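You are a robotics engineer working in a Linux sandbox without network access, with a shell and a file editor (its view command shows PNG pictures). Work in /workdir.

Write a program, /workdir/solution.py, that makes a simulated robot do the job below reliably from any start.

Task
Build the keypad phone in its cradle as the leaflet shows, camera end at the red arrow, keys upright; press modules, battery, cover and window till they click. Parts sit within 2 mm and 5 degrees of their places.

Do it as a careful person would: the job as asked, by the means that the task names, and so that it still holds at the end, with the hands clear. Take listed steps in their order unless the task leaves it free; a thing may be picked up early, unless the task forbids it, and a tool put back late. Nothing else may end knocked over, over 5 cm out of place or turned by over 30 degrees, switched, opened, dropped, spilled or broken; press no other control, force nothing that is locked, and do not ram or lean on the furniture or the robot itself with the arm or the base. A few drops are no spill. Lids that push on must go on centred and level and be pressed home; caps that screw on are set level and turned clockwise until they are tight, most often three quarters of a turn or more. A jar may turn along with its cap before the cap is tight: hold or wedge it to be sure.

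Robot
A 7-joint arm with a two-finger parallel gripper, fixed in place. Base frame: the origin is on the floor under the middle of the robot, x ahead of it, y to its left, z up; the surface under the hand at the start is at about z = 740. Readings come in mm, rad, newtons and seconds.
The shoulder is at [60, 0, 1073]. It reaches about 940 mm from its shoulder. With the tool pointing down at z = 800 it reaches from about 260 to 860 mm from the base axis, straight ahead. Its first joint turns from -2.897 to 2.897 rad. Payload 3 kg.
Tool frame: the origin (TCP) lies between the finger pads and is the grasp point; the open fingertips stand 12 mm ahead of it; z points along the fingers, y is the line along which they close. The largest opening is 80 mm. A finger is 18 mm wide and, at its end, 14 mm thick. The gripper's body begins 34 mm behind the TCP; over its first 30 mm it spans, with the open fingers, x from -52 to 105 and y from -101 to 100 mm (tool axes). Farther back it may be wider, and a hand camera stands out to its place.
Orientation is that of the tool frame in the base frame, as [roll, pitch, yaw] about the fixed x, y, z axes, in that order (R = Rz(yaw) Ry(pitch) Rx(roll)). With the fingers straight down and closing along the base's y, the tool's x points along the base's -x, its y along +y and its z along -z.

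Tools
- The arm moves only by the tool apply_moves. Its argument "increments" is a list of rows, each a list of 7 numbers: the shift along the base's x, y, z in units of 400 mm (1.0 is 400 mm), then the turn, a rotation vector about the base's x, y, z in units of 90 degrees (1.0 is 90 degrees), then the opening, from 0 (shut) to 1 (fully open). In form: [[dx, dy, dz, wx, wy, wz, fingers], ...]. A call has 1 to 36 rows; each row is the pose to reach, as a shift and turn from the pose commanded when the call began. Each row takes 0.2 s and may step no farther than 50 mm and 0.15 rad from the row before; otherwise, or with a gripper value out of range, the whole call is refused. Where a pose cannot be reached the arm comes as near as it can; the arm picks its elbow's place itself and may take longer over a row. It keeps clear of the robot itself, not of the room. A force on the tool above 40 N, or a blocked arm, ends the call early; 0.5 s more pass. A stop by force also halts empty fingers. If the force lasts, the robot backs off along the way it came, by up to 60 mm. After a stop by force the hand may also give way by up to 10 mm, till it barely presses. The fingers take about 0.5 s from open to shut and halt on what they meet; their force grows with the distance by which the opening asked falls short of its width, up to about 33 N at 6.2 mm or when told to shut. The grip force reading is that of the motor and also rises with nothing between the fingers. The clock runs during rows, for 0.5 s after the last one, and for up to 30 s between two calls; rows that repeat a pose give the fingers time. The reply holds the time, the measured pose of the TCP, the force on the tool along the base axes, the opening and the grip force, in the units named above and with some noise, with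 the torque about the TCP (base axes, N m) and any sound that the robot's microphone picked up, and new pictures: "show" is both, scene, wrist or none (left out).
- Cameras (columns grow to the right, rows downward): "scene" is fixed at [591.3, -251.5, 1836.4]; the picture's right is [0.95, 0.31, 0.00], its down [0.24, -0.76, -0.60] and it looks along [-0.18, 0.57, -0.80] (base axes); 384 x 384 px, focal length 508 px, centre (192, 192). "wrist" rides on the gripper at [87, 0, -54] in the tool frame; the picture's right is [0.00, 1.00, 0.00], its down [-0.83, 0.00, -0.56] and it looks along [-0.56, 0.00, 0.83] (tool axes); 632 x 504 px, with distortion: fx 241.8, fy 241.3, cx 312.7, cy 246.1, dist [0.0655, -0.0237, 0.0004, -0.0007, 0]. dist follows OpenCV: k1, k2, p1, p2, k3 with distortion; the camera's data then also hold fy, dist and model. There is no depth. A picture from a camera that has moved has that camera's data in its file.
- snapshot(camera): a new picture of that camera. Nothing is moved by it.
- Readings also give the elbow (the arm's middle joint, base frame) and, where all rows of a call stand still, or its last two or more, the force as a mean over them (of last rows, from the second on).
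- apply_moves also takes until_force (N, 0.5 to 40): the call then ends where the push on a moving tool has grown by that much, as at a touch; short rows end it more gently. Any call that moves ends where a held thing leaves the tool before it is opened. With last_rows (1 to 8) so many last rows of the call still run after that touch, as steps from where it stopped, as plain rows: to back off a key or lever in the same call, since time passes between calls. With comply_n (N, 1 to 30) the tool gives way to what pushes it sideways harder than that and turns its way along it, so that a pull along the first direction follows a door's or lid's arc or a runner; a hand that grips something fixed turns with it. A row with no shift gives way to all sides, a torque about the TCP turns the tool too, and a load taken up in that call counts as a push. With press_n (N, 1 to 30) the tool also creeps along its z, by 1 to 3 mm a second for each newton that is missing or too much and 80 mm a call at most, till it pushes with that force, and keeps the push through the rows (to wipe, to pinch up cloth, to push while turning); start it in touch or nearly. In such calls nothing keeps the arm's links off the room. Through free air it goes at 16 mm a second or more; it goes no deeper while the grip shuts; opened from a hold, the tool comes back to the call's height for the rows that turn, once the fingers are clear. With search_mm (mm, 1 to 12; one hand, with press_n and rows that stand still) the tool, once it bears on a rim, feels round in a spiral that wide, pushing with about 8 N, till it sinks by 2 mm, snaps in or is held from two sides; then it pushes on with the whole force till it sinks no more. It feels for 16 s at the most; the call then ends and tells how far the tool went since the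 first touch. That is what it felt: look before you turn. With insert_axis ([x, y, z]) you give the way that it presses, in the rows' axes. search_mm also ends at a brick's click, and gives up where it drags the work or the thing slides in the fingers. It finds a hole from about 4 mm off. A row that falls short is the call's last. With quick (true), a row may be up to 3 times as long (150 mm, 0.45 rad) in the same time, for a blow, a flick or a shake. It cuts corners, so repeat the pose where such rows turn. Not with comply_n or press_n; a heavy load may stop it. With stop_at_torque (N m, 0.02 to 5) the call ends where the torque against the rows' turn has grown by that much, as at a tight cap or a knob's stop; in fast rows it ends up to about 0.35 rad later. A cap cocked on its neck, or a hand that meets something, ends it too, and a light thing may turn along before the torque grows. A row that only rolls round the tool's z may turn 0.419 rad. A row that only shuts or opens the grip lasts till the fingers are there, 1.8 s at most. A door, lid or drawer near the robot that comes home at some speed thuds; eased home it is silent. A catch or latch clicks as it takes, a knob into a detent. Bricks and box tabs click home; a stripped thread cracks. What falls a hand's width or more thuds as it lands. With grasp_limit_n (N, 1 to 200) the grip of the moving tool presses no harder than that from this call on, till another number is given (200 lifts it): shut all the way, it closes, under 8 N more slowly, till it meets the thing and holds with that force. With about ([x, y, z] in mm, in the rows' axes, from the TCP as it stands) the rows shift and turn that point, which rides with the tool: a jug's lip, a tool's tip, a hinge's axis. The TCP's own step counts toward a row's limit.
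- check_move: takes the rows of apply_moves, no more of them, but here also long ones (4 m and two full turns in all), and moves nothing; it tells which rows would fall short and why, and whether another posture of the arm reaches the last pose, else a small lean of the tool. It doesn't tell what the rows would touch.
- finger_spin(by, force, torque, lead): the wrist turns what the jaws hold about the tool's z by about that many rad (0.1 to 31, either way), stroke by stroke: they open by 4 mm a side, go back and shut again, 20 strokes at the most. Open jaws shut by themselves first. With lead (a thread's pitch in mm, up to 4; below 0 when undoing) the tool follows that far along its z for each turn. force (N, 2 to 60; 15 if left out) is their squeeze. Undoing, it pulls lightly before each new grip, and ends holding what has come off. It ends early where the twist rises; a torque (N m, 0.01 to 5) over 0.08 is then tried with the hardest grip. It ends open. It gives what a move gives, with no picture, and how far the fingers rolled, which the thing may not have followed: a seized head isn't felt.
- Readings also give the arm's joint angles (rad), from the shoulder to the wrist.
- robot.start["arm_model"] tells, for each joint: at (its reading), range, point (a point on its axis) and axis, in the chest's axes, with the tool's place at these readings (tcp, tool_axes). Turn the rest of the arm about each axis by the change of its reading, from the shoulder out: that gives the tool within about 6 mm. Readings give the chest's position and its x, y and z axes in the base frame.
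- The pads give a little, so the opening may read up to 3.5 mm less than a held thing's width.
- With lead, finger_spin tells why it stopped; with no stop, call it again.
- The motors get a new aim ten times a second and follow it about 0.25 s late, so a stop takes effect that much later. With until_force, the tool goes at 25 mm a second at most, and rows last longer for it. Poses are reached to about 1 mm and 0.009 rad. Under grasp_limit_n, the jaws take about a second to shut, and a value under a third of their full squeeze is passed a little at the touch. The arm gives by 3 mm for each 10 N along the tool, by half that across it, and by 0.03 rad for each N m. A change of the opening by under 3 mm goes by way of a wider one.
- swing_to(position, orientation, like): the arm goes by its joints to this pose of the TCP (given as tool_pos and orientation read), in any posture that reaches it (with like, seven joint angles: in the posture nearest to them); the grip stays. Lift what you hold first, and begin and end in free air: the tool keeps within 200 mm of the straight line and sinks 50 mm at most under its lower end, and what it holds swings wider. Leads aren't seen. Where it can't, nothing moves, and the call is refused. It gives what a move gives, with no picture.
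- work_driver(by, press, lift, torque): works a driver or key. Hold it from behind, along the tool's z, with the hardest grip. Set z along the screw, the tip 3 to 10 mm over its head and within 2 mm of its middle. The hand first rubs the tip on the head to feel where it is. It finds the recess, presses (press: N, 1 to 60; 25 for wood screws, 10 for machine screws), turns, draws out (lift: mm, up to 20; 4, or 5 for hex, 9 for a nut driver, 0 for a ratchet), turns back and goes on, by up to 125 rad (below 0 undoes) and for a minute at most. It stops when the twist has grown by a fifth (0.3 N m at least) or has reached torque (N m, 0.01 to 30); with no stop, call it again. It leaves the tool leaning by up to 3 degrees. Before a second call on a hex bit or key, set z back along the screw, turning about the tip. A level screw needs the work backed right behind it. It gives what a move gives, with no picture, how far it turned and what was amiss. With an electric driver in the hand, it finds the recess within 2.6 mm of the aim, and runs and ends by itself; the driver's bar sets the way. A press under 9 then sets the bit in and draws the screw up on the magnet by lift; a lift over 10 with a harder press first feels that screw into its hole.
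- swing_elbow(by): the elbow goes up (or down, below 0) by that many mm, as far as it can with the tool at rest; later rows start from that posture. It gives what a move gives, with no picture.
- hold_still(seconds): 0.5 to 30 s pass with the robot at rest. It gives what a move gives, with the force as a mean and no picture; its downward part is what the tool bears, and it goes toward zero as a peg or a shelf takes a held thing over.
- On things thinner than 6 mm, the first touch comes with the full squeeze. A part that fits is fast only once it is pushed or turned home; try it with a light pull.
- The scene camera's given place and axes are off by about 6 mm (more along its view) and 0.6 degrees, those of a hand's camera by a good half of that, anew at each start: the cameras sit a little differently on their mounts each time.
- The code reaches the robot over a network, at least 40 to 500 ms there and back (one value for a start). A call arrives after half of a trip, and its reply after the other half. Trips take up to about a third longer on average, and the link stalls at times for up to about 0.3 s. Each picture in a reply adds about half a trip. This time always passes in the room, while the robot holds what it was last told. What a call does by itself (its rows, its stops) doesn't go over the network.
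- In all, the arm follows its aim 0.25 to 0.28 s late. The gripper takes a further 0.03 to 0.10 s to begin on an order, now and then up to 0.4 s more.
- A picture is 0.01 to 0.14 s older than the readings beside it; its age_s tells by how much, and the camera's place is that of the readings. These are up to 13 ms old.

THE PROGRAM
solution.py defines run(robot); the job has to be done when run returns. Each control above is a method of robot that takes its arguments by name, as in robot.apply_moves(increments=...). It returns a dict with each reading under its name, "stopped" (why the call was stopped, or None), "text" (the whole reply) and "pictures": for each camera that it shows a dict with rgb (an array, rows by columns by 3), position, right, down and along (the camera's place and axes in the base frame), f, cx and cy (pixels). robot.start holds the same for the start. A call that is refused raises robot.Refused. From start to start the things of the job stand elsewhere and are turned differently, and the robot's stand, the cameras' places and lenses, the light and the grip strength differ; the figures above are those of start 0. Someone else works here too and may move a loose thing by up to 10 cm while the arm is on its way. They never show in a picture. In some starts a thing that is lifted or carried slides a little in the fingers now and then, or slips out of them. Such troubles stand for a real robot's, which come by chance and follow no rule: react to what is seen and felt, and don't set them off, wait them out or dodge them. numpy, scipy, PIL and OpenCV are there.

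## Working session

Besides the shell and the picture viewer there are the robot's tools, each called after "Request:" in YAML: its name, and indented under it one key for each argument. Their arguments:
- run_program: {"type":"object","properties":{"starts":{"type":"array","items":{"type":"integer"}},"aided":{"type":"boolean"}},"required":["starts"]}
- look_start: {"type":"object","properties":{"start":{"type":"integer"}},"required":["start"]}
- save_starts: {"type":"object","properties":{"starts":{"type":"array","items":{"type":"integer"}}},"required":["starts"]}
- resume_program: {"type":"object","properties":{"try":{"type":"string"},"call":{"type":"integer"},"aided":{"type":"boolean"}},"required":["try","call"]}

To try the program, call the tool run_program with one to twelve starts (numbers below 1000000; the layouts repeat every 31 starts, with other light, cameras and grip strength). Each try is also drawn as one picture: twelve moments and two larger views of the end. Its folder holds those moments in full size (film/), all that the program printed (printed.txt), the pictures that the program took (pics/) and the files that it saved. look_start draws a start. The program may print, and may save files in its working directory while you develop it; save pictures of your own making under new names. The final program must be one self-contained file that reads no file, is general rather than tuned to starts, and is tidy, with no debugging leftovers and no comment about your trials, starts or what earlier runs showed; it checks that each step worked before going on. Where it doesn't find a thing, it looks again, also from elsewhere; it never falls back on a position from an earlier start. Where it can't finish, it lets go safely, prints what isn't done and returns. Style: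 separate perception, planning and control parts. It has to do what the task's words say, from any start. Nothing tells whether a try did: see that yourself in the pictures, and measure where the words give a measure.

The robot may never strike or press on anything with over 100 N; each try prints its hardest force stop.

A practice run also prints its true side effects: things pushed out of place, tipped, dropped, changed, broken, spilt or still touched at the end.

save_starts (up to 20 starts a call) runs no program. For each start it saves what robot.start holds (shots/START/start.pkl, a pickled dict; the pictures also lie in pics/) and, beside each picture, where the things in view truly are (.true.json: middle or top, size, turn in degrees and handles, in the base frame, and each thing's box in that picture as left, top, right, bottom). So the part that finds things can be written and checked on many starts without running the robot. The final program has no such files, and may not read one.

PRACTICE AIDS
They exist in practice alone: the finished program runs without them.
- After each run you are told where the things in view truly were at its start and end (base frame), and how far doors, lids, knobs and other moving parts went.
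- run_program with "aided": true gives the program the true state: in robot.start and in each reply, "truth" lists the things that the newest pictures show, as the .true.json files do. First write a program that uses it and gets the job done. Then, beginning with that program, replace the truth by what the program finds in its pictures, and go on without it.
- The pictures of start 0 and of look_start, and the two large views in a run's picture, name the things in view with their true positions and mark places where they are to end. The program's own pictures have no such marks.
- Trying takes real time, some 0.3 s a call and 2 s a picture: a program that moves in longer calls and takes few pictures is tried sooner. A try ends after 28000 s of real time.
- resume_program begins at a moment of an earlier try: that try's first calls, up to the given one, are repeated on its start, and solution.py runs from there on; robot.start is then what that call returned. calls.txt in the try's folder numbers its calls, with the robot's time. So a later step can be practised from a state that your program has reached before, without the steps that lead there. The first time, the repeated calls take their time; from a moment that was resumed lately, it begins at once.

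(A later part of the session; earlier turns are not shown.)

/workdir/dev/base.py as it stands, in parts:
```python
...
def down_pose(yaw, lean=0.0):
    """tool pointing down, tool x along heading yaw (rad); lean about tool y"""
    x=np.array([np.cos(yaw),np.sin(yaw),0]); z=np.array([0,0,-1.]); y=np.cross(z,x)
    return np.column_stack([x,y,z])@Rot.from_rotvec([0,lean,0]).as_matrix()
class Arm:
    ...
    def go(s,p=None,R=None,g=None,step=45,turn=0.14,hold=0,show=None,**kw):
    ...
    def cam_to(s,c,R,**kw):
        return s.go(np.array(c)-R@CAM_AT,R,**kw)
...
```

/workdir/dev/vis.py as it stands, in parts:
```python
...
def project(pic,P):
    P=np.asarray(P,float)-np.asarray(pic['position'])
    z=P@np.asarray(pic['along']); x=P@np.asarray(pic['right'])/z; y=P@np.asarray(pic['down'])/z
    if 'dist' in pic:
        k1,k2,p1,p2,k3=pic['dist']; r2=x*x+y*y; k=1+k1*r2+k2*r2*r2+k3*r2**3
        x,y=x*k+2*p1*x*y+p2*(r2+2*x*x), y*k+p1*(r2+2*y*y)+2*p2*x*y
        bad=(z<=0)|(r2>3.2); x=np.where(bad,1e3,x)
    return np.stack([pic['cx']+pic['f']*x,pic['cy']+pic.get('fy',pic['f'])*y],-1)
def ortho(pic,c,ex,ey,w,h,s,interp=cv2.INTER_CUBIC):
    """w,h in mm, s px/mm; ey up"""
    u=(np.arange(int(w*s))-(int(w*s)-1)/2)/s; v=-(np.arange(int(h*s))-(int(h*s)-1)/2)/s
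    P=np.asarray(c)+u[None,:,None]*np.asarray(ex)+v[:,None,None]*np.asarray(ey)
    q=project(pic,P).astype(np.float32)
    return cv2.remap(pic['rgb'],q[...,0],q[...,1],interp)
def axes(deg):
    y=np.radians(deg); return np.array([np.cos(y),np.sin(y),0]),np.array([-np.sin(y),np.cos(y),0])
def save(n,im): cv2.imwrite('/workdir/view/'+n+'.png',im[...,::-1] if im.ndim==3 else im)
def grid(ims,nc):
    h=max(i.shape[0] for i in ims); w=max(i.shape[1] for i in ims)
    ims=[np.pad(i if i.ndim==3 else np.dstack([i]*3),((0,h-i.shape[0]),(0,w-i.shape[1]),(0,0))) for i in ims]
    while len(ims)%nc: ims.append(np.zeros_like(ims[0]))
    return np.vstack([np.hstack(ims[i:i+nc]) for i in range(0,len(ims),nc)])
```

```bash
cd /workdir && cat >> dev/vis.py <<'E'
from scipy.spatial.transform import Rotation as Rot
def corrected(p,x):
    R0=np.column_stack([p[k] for k in('right','down','along')]); q=dict(p)
    R=R0@Rot.from_rotvec(x[3:6]).as_matrix()
    q['position']=p['position']+R0@np.asarray(x[:3]); q['right'],q['down'],q['along']=R.T
    return q
X10=[-0.2471, 1.1939, 7.7411, 0.0001, 0.0008, 0.0062]
def ruled(im,w,h,s,step=10):
    im=np.ascontiguousarray(im)
    H,W=im.shape[:2]
    for x in np.arange(-int(w/2/step)*step,w/2,step):
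        u=int(round((W-1)/2+x*s)); cv2.line(im,(u,0),(u,8),(255,0,255),1); cv2.putText(im,'%g'%x,(u-8,20),0,0.35,(255,0,255),1)
        for y in np.arange(-int(h/2/step)*step,h/2,step):
            v=int(round((H-1)/2-y*s)); cv2.circle(im,(u,v),1,(255,0,255),-1)
    for y in np.arange(-int(h/2/step)*step,h/2,step):
        v=int(round((H-1)/2-y*s)); cv2.putText(im,'%g'%y,(2,v+4),0,0.35,(255,0,255),1)
    return im
E
python3 - <<'E'
import sys; sys.path.insert(0,'/workdir/dev')
from vis import *
o=pickle.load(open('/workdir/runs/009_start10/out.pkl','rb'))[:40]
pics=[corrected(r['pictures']['wrist'],X10) for n,c,r in o]
def avg(ids,c,yaw,w,h,s,gain=1):
    ex,ey=axes(yaw); ims=[]
    for i in ids:
        p=dict(pics[i]); im=p['rgb'].astype(np.float32).copy(); im[320:]=np.nan; p['rgb']=im
        a=ortho(p,c,ex,ey,w,h,s,cv2.INTER_LINEAR); a[a.sum(2)==0]=np.nan; ims.append(a)
    return ruled(np.clip(np.nan_to_num(np.nanmedian(ims,0))*gain,0,255).astype(np.uint8),w,h,s)
save('a',grid([avg(range(10,20),[360,578,z],-46,64,134,8,2.2) for z in (746.5,748,754)],3))
save('b',grid([avg(range(0,10),[423,494,z],-47,100,170,6) for z in (748,752,756)],3))
E
```

```text
(no output)
```

View /workdir/view/a.png

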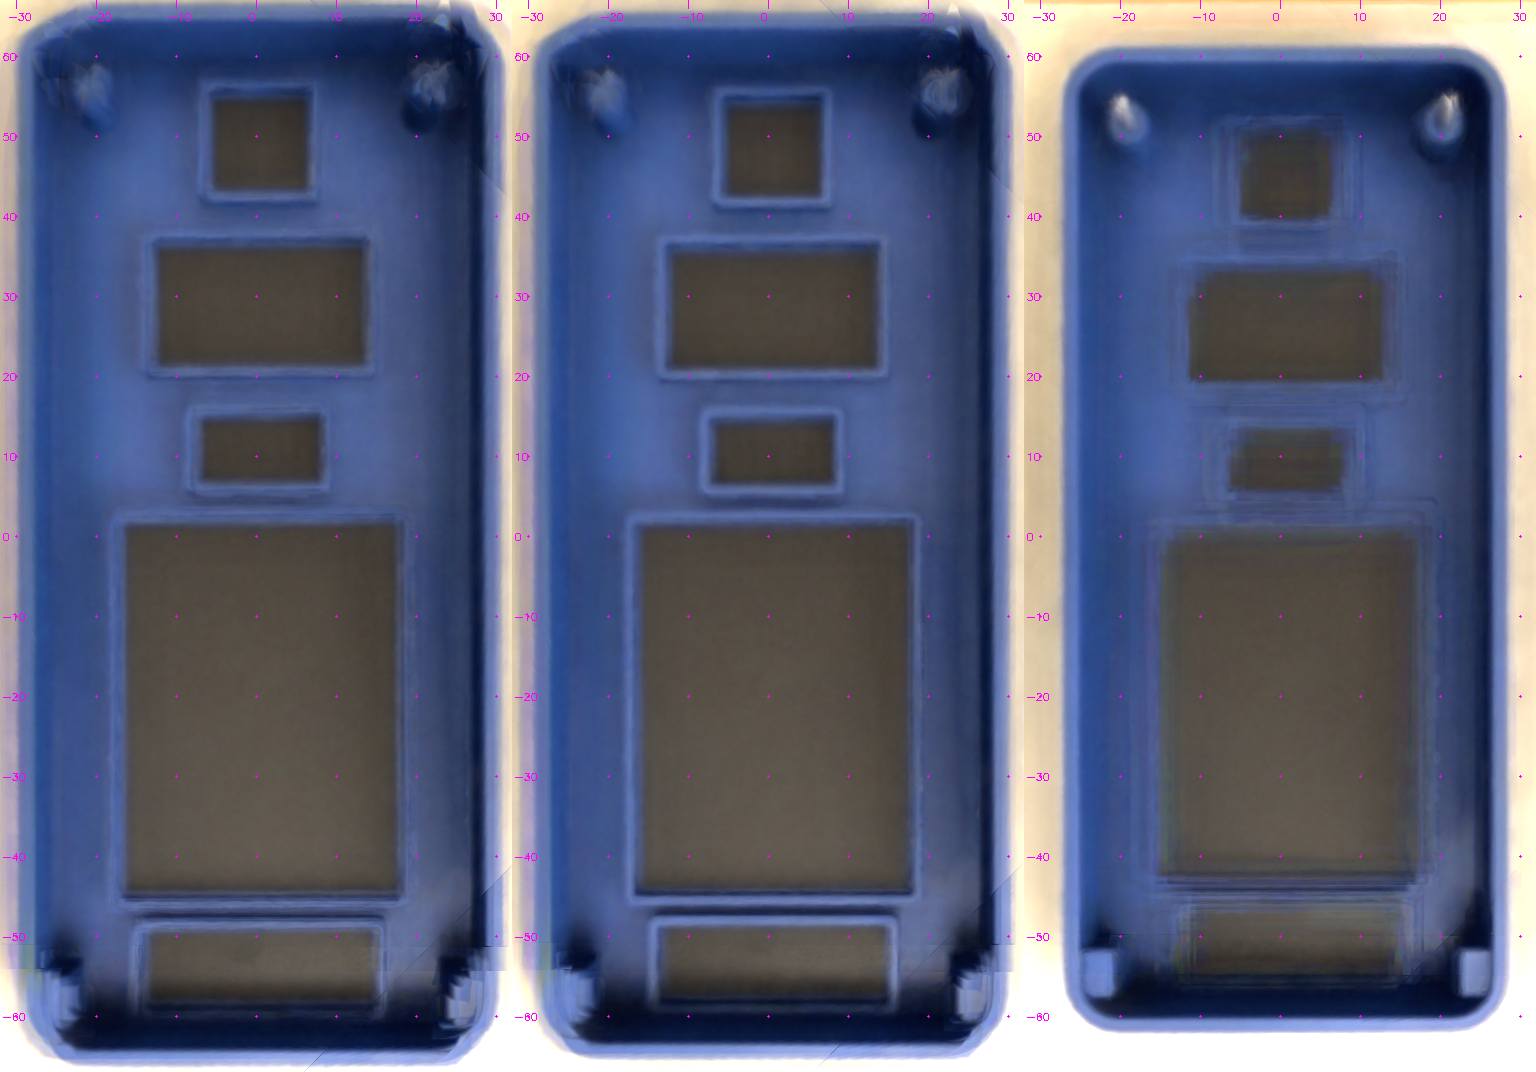

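View /workdir/view/b.png

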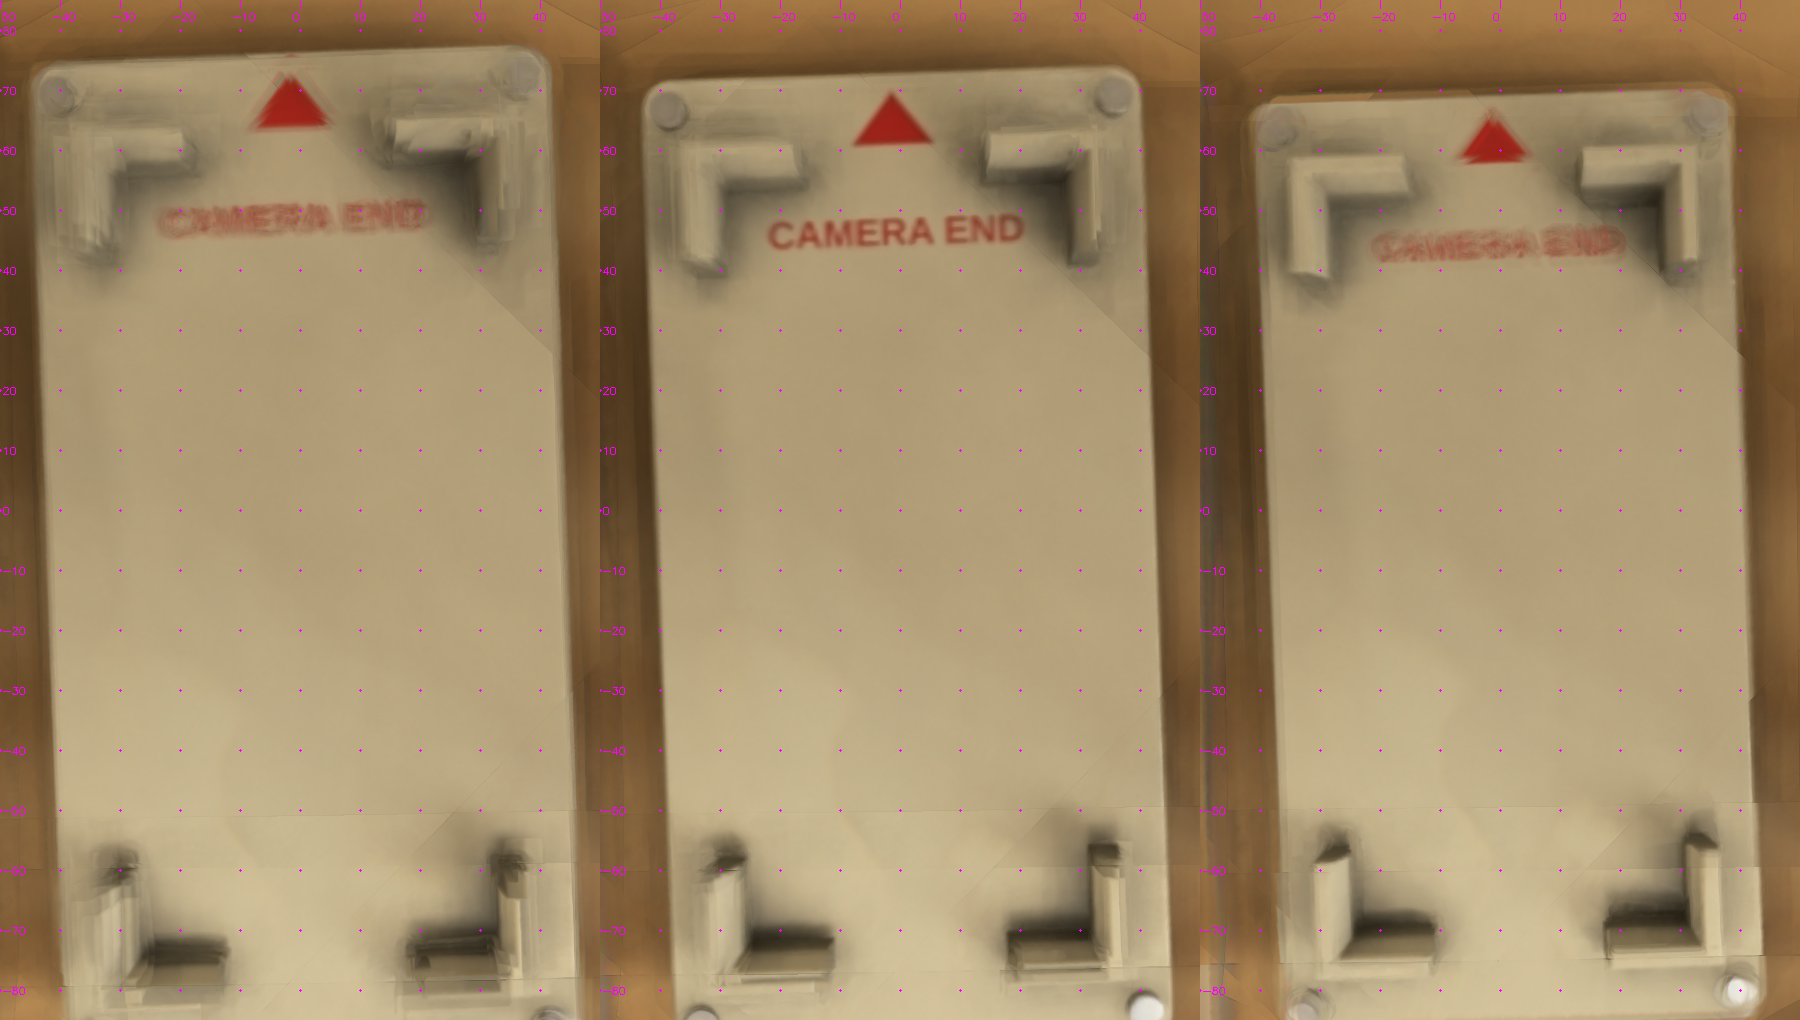

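```bash
cd /workdir && cat >> dev/vis.py <<'E'
def avg(pics,c,yaw,w,h,s,gain=1,cut=320):
    ex,ey=axes(yaw); ims=[]
    for p in pics:
        p=dict(p); im=p['rgb'].astype(np.float32).copy(); im[cut:]=np.nan; p['rgb']=im
        a=ortho(p,c,ex,ey,w,h,s,cv2.INTER_LINEAR); a[a.sum(2)==0]=np.nan; ims.append(a)
    import warnings
    with warnings.catch_warnings():
        warnings.simplefilter('ignore')
        return ruled(np.clip(np.nan_to_num(np.nanmedian(ims,0))*gain,0,255).astype(np.uint8),w,h,s)
E
python3 - <<'E'
import sys; sys.path.insert(0,'/workdir/dev')
from vis import *
o=pickle.load(open('/workdir/runs/009_start10/out.pkl','rb'))[:40]
pics=[corrected(r['pictures']['wrist'],X10) for n,c,r in o]
save('a',grid([avg(pics[20:30],[283,657,z],-46,60,130,8,1.2) for z in (755.3,757.5)]+[avg(pics[30:40],[488,395,z],112,60,130,8,1.3) for z in (753,755)],4))
Z=lambda i,b,k=4,g=1: np.clip(cv2.resize(pics[i]['rgb'][b[1]:b[3],b[0]:b[2]],None,fx=k,fy=k,interpolation=cv2.INTER_CUBIC)*g,0,255).astype(np.uint8)
save('b',grid([Z(13,(100,95,320,270),4,2.0),Z(13,(310,95,530,270),4,2.0),Z(23,(95,95,315,270)),Z(33,(290,110,510,295),4,1.3)],2))
np.set_printoptions(precision=4,suppress=True)
for s in range(0,31,4):
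    r=pickle.load(open(f'/workdir/shots/{s}/start.pkl','rb')); R=Rot.from_euler('xyz',r['orientation']).as_matrix(); p=r['pictures']['wrist']
    print(R.T@(p['position']-r['tool_pos']),R.T@p['right'],R.T@p['along'],p['f'],p['fy'],p['cx'],p['cy'],p['dist'])
E
```

```text
[ 86.7004   0.8332 -53.2005] [ 0.0021  1.     -0.0004] [-0.5615  0.0014  0.8275] 241.8 241.3 312.7 246.1 [ 0.0655 -0.0237  0.0004 -0.0007  0.    ]
[ 87.3998  -0.33   -53.5001] [0.0013 1.     0.0016] [-0.5621 -0.0005  0.8271] 241.8 241.3 312.7 246.1 [ 0.0655 -0.0237  0.0004 -0.0007  0.    ]
[ 85.7      0.0033 -53.4   ] [-0.0009  1.     -0.0019] [-0.5627  0.001   0.8267] 241.8 241.3 312.7 246.1 [ 0.0655 -0.0237  0.0004 -0.0007  0.    ]
[ 86.6997  -0.4296 -53.5002] [0.0017 1.     0.0009] [-0.5621  0.0002  0.8271] 241.8 241.3 312.7 246.1 [ 0.0655 -0.0237  0.0004 -0.0007  0.    ]
[ 86.0997   0.5827 -53.3997] [0.0004 1.     0.0013] [-0.5627 -0.0008  0.8267] 241.8 241.3 312.7 246.1 [ 0.0655 -0.0237  0.0004 -0.0007  0.    ]
[ 85.8002  -0.3434 -53.2001] [0.0003 1.     0.0011] [-0.5628 -0.0008  0.8266] 241.8 241.3 312.7 246.1 [ 0.0655 -0.0237  0.0004 -0.0007  0.    ]
[ 87.1002  -0.3798 -53.0998] [-0.0006  1.     -0.0017] [-0.5624  0.0012  0.8269] 241.8 241.3 312.7 246.1 [ 0.0655 -0.0237  0.0004 -0.0007  0.    ]
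[ 87.0002   0.5963 -53.5997] [0.0003 1.     0.0006] [-0.564  -0.0004  0.8258] 241.8 241.3 312.7 246.1 [ 0.0655 -0.0237  0.0004 -0.0007  0.    ]
```

View /workdir/view/a.png

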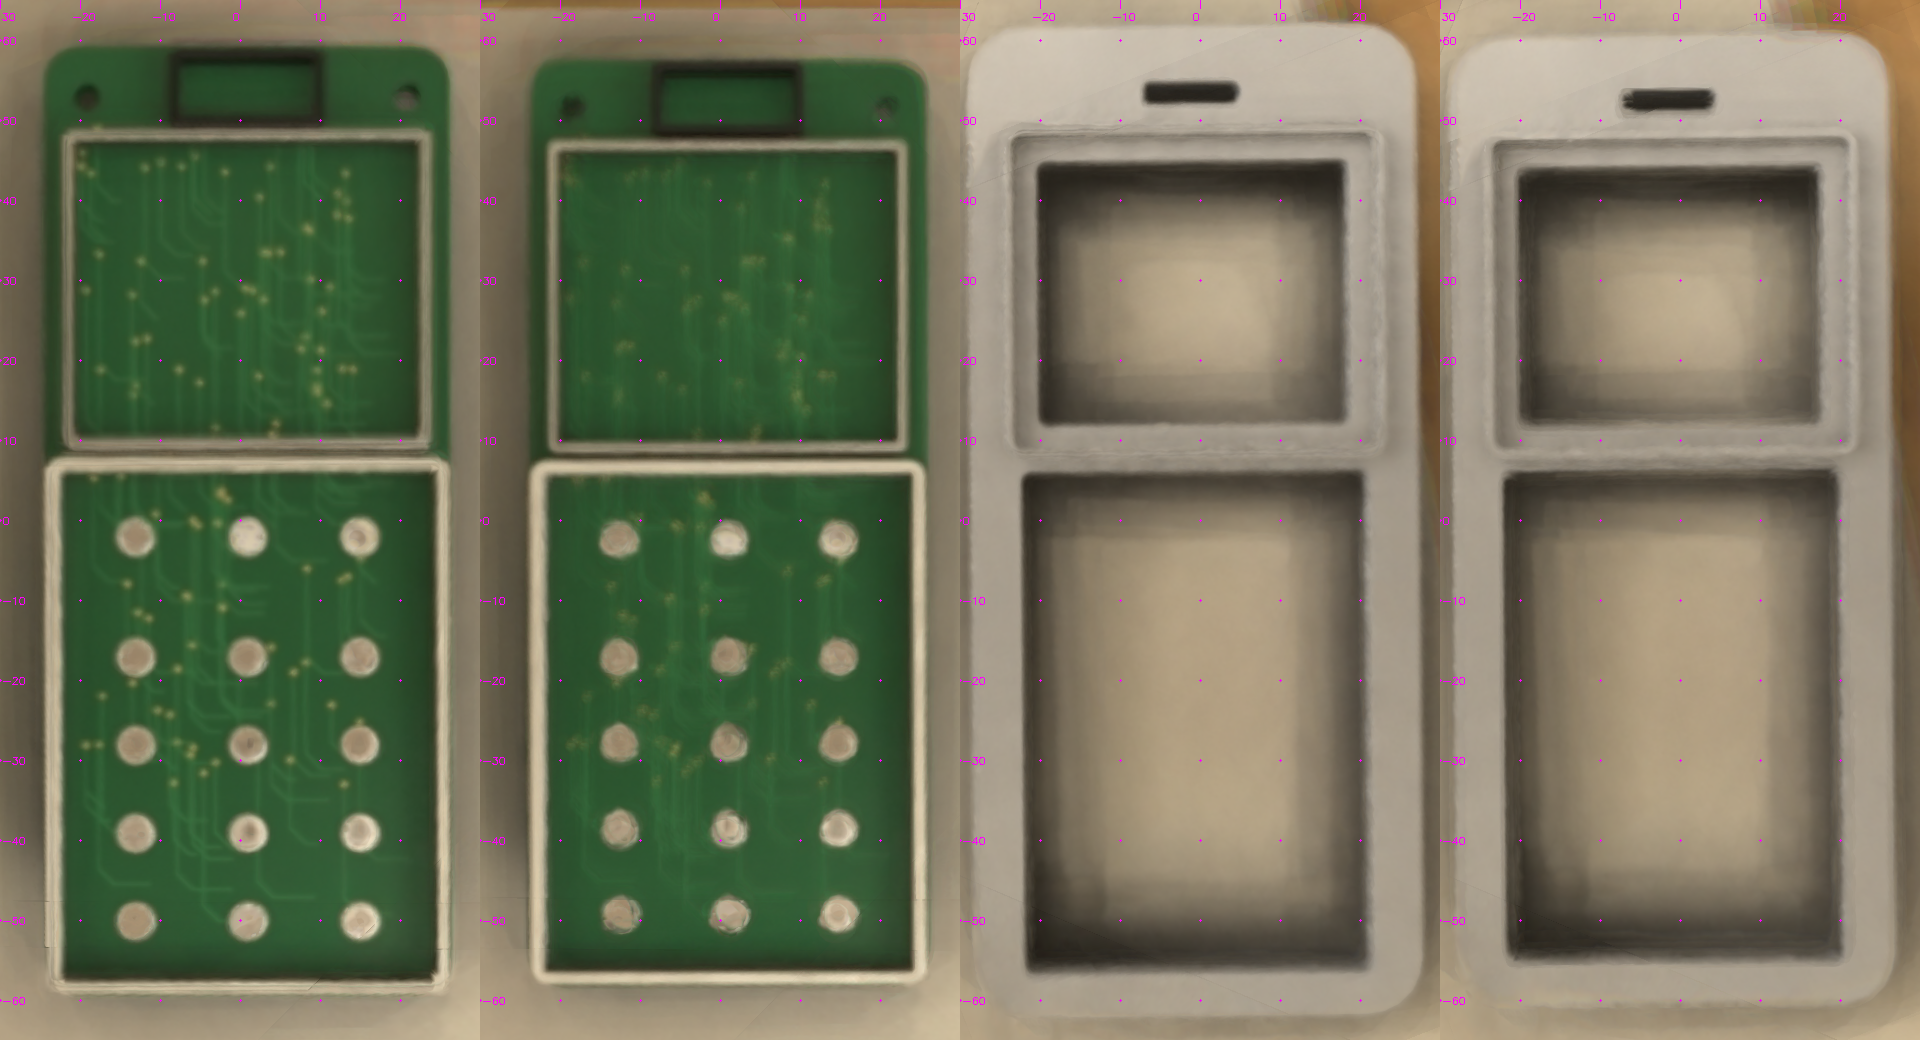

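View /workdir/view/b.png

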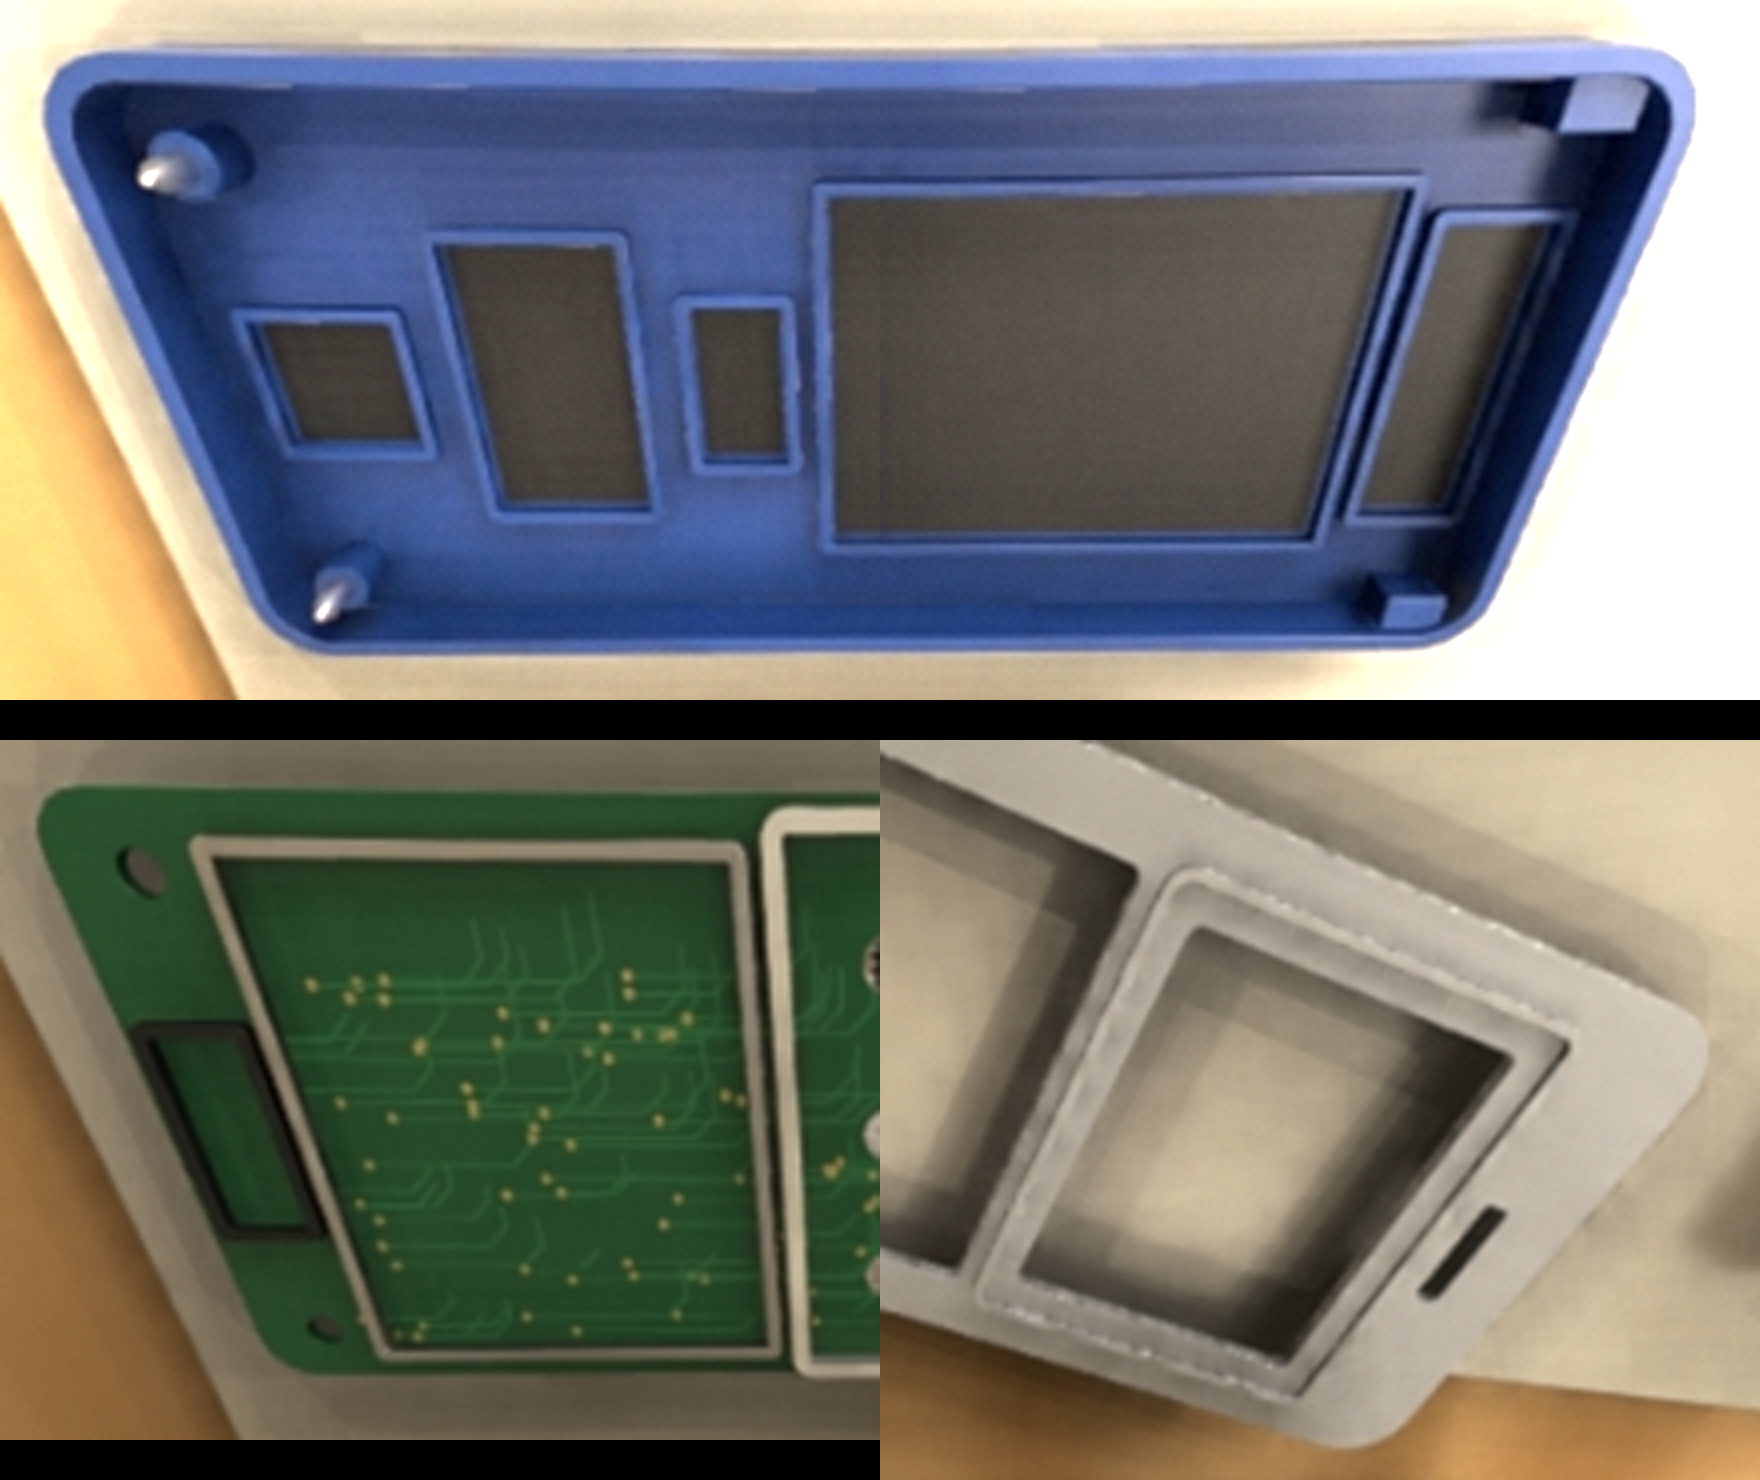

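```bash
cd /workdir && python3 - <<'E'
import sys; sys.path.insert(0,'/workdir/dev')
from vis import *
import json
def truth(s):
    T={}
    for c in ['scene','wrist']:
        for t in json.load(open(f'/workdir/shots/{s}/pics/000_{c}.true.json'))['things']: T[t['name']]=t
    return T
ims=[]
for s in range(31):
    r=pickle.load(open(f'/workdir/shots/{s}/start.pkl','rb')); p=r['pictures']['scene']
    aim=p['position']+p['along']*(745-p['position'][2])/p['along'][2]
    T=truth(s)
    def board(n,off):
        ex,ey=axes(T[n]['yaw']); return np.array(T[n]['centre'])+off[0]*ex+off[1]*ey
    A=board('flat battery',(-65,85)); B=board('display',(-15,15)); mid=(A+B)/2
    w=r['pictures']['wrist']['rgb']
    print(s,aim[:2].round(),(aim-mid)[:2].round(),'r',np.hypot(*mid[:2]).round(),'bearing',np.degrees(np.arctan2(mid[1],mid[0])).round(),'rmb',np.hypot(*T['main board']['centre'][:2]).round(),w[485:495,250:380].mean((0,1)).round())
    ims.append(cv2.resize(w,None,fx=0.5,fy=0.5,interpolation=cv2.INTER_AREA))
save('a',grid(ims[:30],6))
E
```

```text
0 [339. 534.] [-75.  32.] r 650.0 bearing 50.0 rmb 794.0 [135. 118.  99.]
1 [294. 556.] [-91.  19.] r 660.0 bearing 54.0 rmb 806.0 [152. 126. 102.]
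2 [410. 738.] [ 32. 136.] r 710.0 bearing 58.0 rmb 858.0 [132. 113.  92.]
3 [453. 436.] [ -3. -97.] r 702.0 bearing 49.0 rmb 822.0 [159. 125.  96.]
4 [499. 443.] [ 86. -66.] r 655.0 bearing 51.0 rmb 802.0 [111.  93.  74.]
5 [446. 656.] [  1. 109.] r 705.0 bearing 51.0 rmb 848.0 [134. 119.  99.]
6 [415. 593.] [-95. 101.] r 708.0 bearing 44.0 rmb 811.0 [154. 143. 114.]
7 [495. 367.] [ 39. -97.] r 651.0 bearing 45.0 rmb 753.0 [129. 119. 101.]
8 [282. 605.] [-122.   80.] r 662.0 bearing 52.0 rmb 783.0 [137. 116.  95.]
9 [292. 710.] [-125.  134.] r 711.0 bearing 54.0 rmb 840.0 [130. 109.  88.]
10 [424. 338.] [  35. -110.] r 593.0 bearing 49.0 rmb 715.0 [200. 179. 144.]
11 [619. 513.] [140. -55.] r 743.0 bearing 50.0 rmb 864.0 [142. 114.  89.]
12 [503. 412.] [ 26. -78.] r 684.0 bearing 46.0 rmb 804.0 [109.  90.  71.]
13 [353. 480.] [-142.   58.] r 651.0 bearing 40.0 rmb 731.0 [124. 101.  80.]
14 [558. 419.] [ 59. -84.] r 708.0 bearing 45.0 rmb 810.0 [121. 108.  88.]
15 [345. 425.] [  1. -70.] r 602.0 bearing 55.0 rmb 752.0 [122. 106.  87.]
16 [284. 548.] [-98.  77.] r 607.0 bearing 51.0 rmb 752.0 [139. 120.  96.]
17 [407. 427.] [ 107. -101.] r 607.0 bearing 60.0 rmb 753.0 [140. 117.  91.]
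18 [428. 607.] [-95. 129.] r 709.0 bearing 42.0 rmb 814.0 [145. 128. 109.]
19 [484. 442.] [ 29. -95.] r 704.0 bearing 50.0 rmb 834.0 [120. 107.  87.]
20 [518. 302.] [  64. -113.] r 615.0 bearing 42.0 rmb 713.0 [147. 127. 105.]
21 [467. 428.] [ 43. -70.] r 655.0 bearing 50.0 rmb 772.0 [133. 113.  85.]
22 [399. 441.] [-107.    1.] r 671.0 bearing 41.0 rmb 768.0 [188. 172. 144.]
23 [214. 579.] [-92.  39.] r 620.0 bearing 60.0 rmb 789.0 [135. 123. 102.]
24 [325. 581.] [-130.  106.] r 658.0 bearing 46.0 rmb 784.0 [129. 106.  84.]
25 [407. 494.] [-62. -24.] r 699.0 bearing 48.0 rmb 804.0 [150. 135. 113.]
26 [419. 520.] [-107.   61.] r 698.0 bearing 41.0 rmb 808.0 [123. 107.  93.]
27 [472. 392.] [  37. -111.] r 665.0 bearing 49.0 rmb 808.0 [112.  96.  75.]
28 [207. 680.] [-137.  179.] r 608.0 bearing 56.0 rmb 746.0 [145. 129. 110.]
29 [392. 457.] [ 35. -43.] r 614.0 bearing 54.0 rmb 762.0 [167. 150. 127.]
30 [748. 313.] [-15. 217.] r 769.0 bearing 7.0 rmb 887.0 [195. 187. 177.]
```

View /workdir/view/a.png

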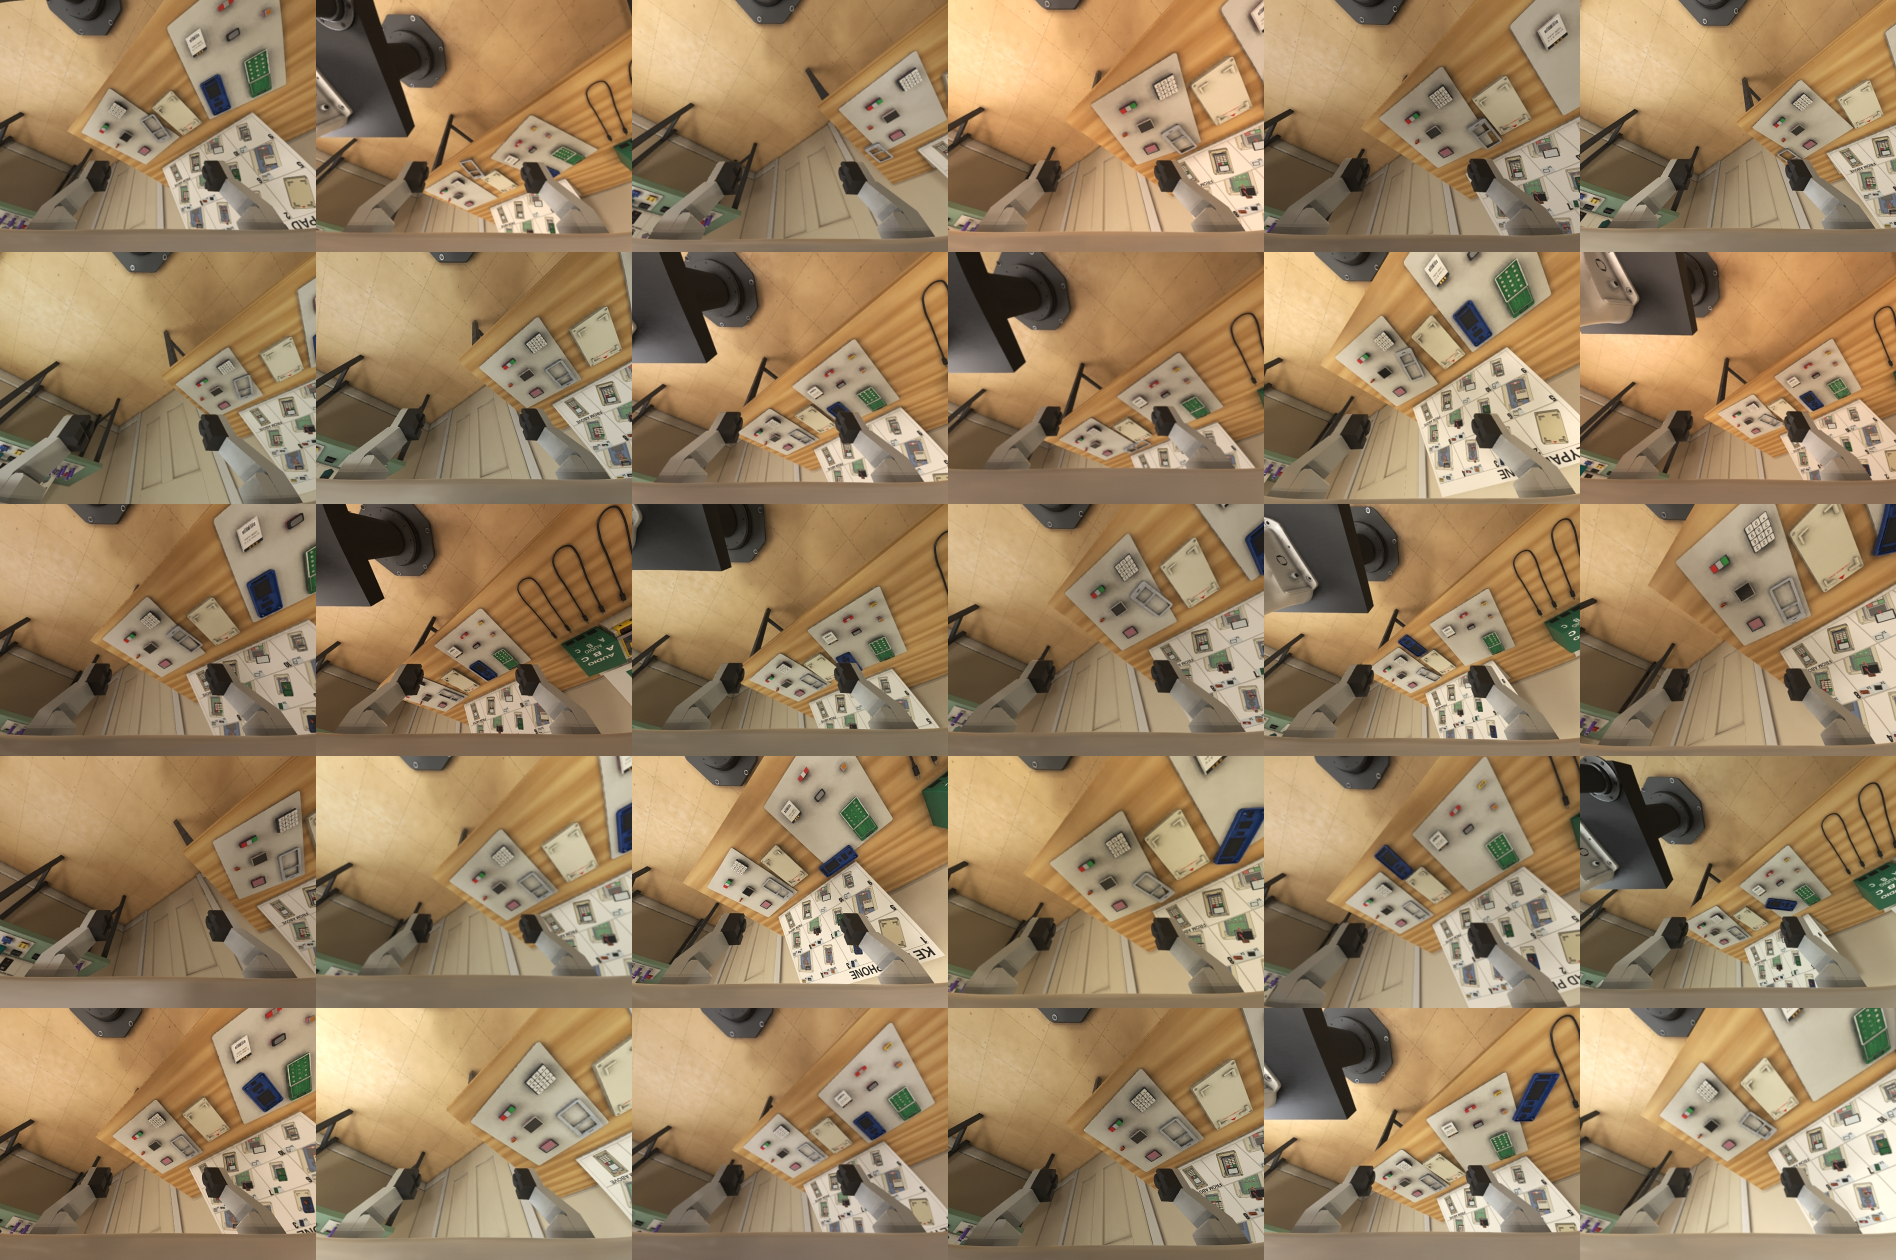

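```bash
cd /workdir && df -h . | tail -1 && cat > dev/ex7.py <<'E'
def run(robot):
    t0=time.time()
    a=Arm(robot)
    out=[]; T={}
    def note(r):
        for t in r.get('truth',[]): T[t['name']]=t
    note(robot.start)
    def shot(tag):
        r=a.go(show='wrist',hold=1); note(r); p=dict(r['pictures']['wrist']); p['rgb']=cv2.imencode('.png',p['rgb'])[1]
        out.append(dict(tag=tag,pic=p,gap=r['finger_gap'],tool_pos=r['tool_pos'],orientation=r['orientation']))
    def over(c,h,head,lean=22):
        R=down_pose(head+np.pi,np.radians(lean))
        a.cam_to([c[0],c[1],745+h],R)
    p=robot.start['pictures']['scene']
    aim=p['position']+p['along']*(745-p['position'][2])/p['along'][2]
    head=np.arctan2(aim[1],aim[0]); r=min(np.hypot(*aim[:2]),680)
    over(r*np.array([np.cos(head),np.sin(head)]),340,head,14); shot('first')
    def ax(d): y=np.radians(d); return np.array([np.cos(y),np.sin(y),0]),np.array([-np.sin(y),np.cos(y),0])
    def board(n,off):
        ex,ey=ax(T[n]['yaw']); return np.array(T[n]['centre'])+off[0]*ex+off[1]*ey
    A=board('flat battery',(-65,85)); B=board('display',(-15,15)); mid=(A+B)/2
    d=A-B; head=np.arctan2(d[1],d[0])-np.pi/2; ex,ey=ax(np.degrees(head)-90)
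    for u in (-210,0,210):
        over(mid+u*ex-30*ey,270,head,16); shot('survey')
    if CLOSE:
        for n in ['screen window','earpiece','display','call keypad','number keypad','front cover','cradle','back shell','flat battery','loudspeaker','charging port','vibration motor','square camera','main board']:
            if n=='cradle': c=mid+np.array([0,0,5]); yaw=head+np.pi; big=True
            else:
                t=T[n]; c=np.array(t['centre']); big=t['size'][1]>100
                yaw=np.radians(t['yaw'])-np.pi/2
                if np.cos(yaw-head)>0: yaw+=np.pi
                if big and np.cos(yaw-head)>-0.8: yaw=head+np.pi
                yaw=head+np.pi+(yaw-head)%(2*np.pi)-np.pi
            R=down_pose(yaw); c[2]=760
            a.go(a.p+[0,0,max(0,810-a.p[2])])
            a.go(c-R[:,0]*(36 if big else 62)+[0,0,55 if big else 42],R); shot(n)
            if not big:
                a.go(c+[0,0,26],R); shot(n)
            if n in('earpiece','loudspeaker','charging port','vibration motor','square camera','flat battery','cradle','front cover','back shell'):
                R=down_pose(yaw+np.pi/2); a.go(c-R[:,0]*40+[0,0,55],R); shot(n)
    pickle.dump(dict(shots=out,truth=T,mid=mid),open('out.pkl','wb'))
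    print(len(out),time.time()-t0)
E
(cat dev/base.py dev/ex7.py; echo "CLOSE=True") > solution.py
```

```text
/dev/vda        252G  1.6G   80G   2% /
```

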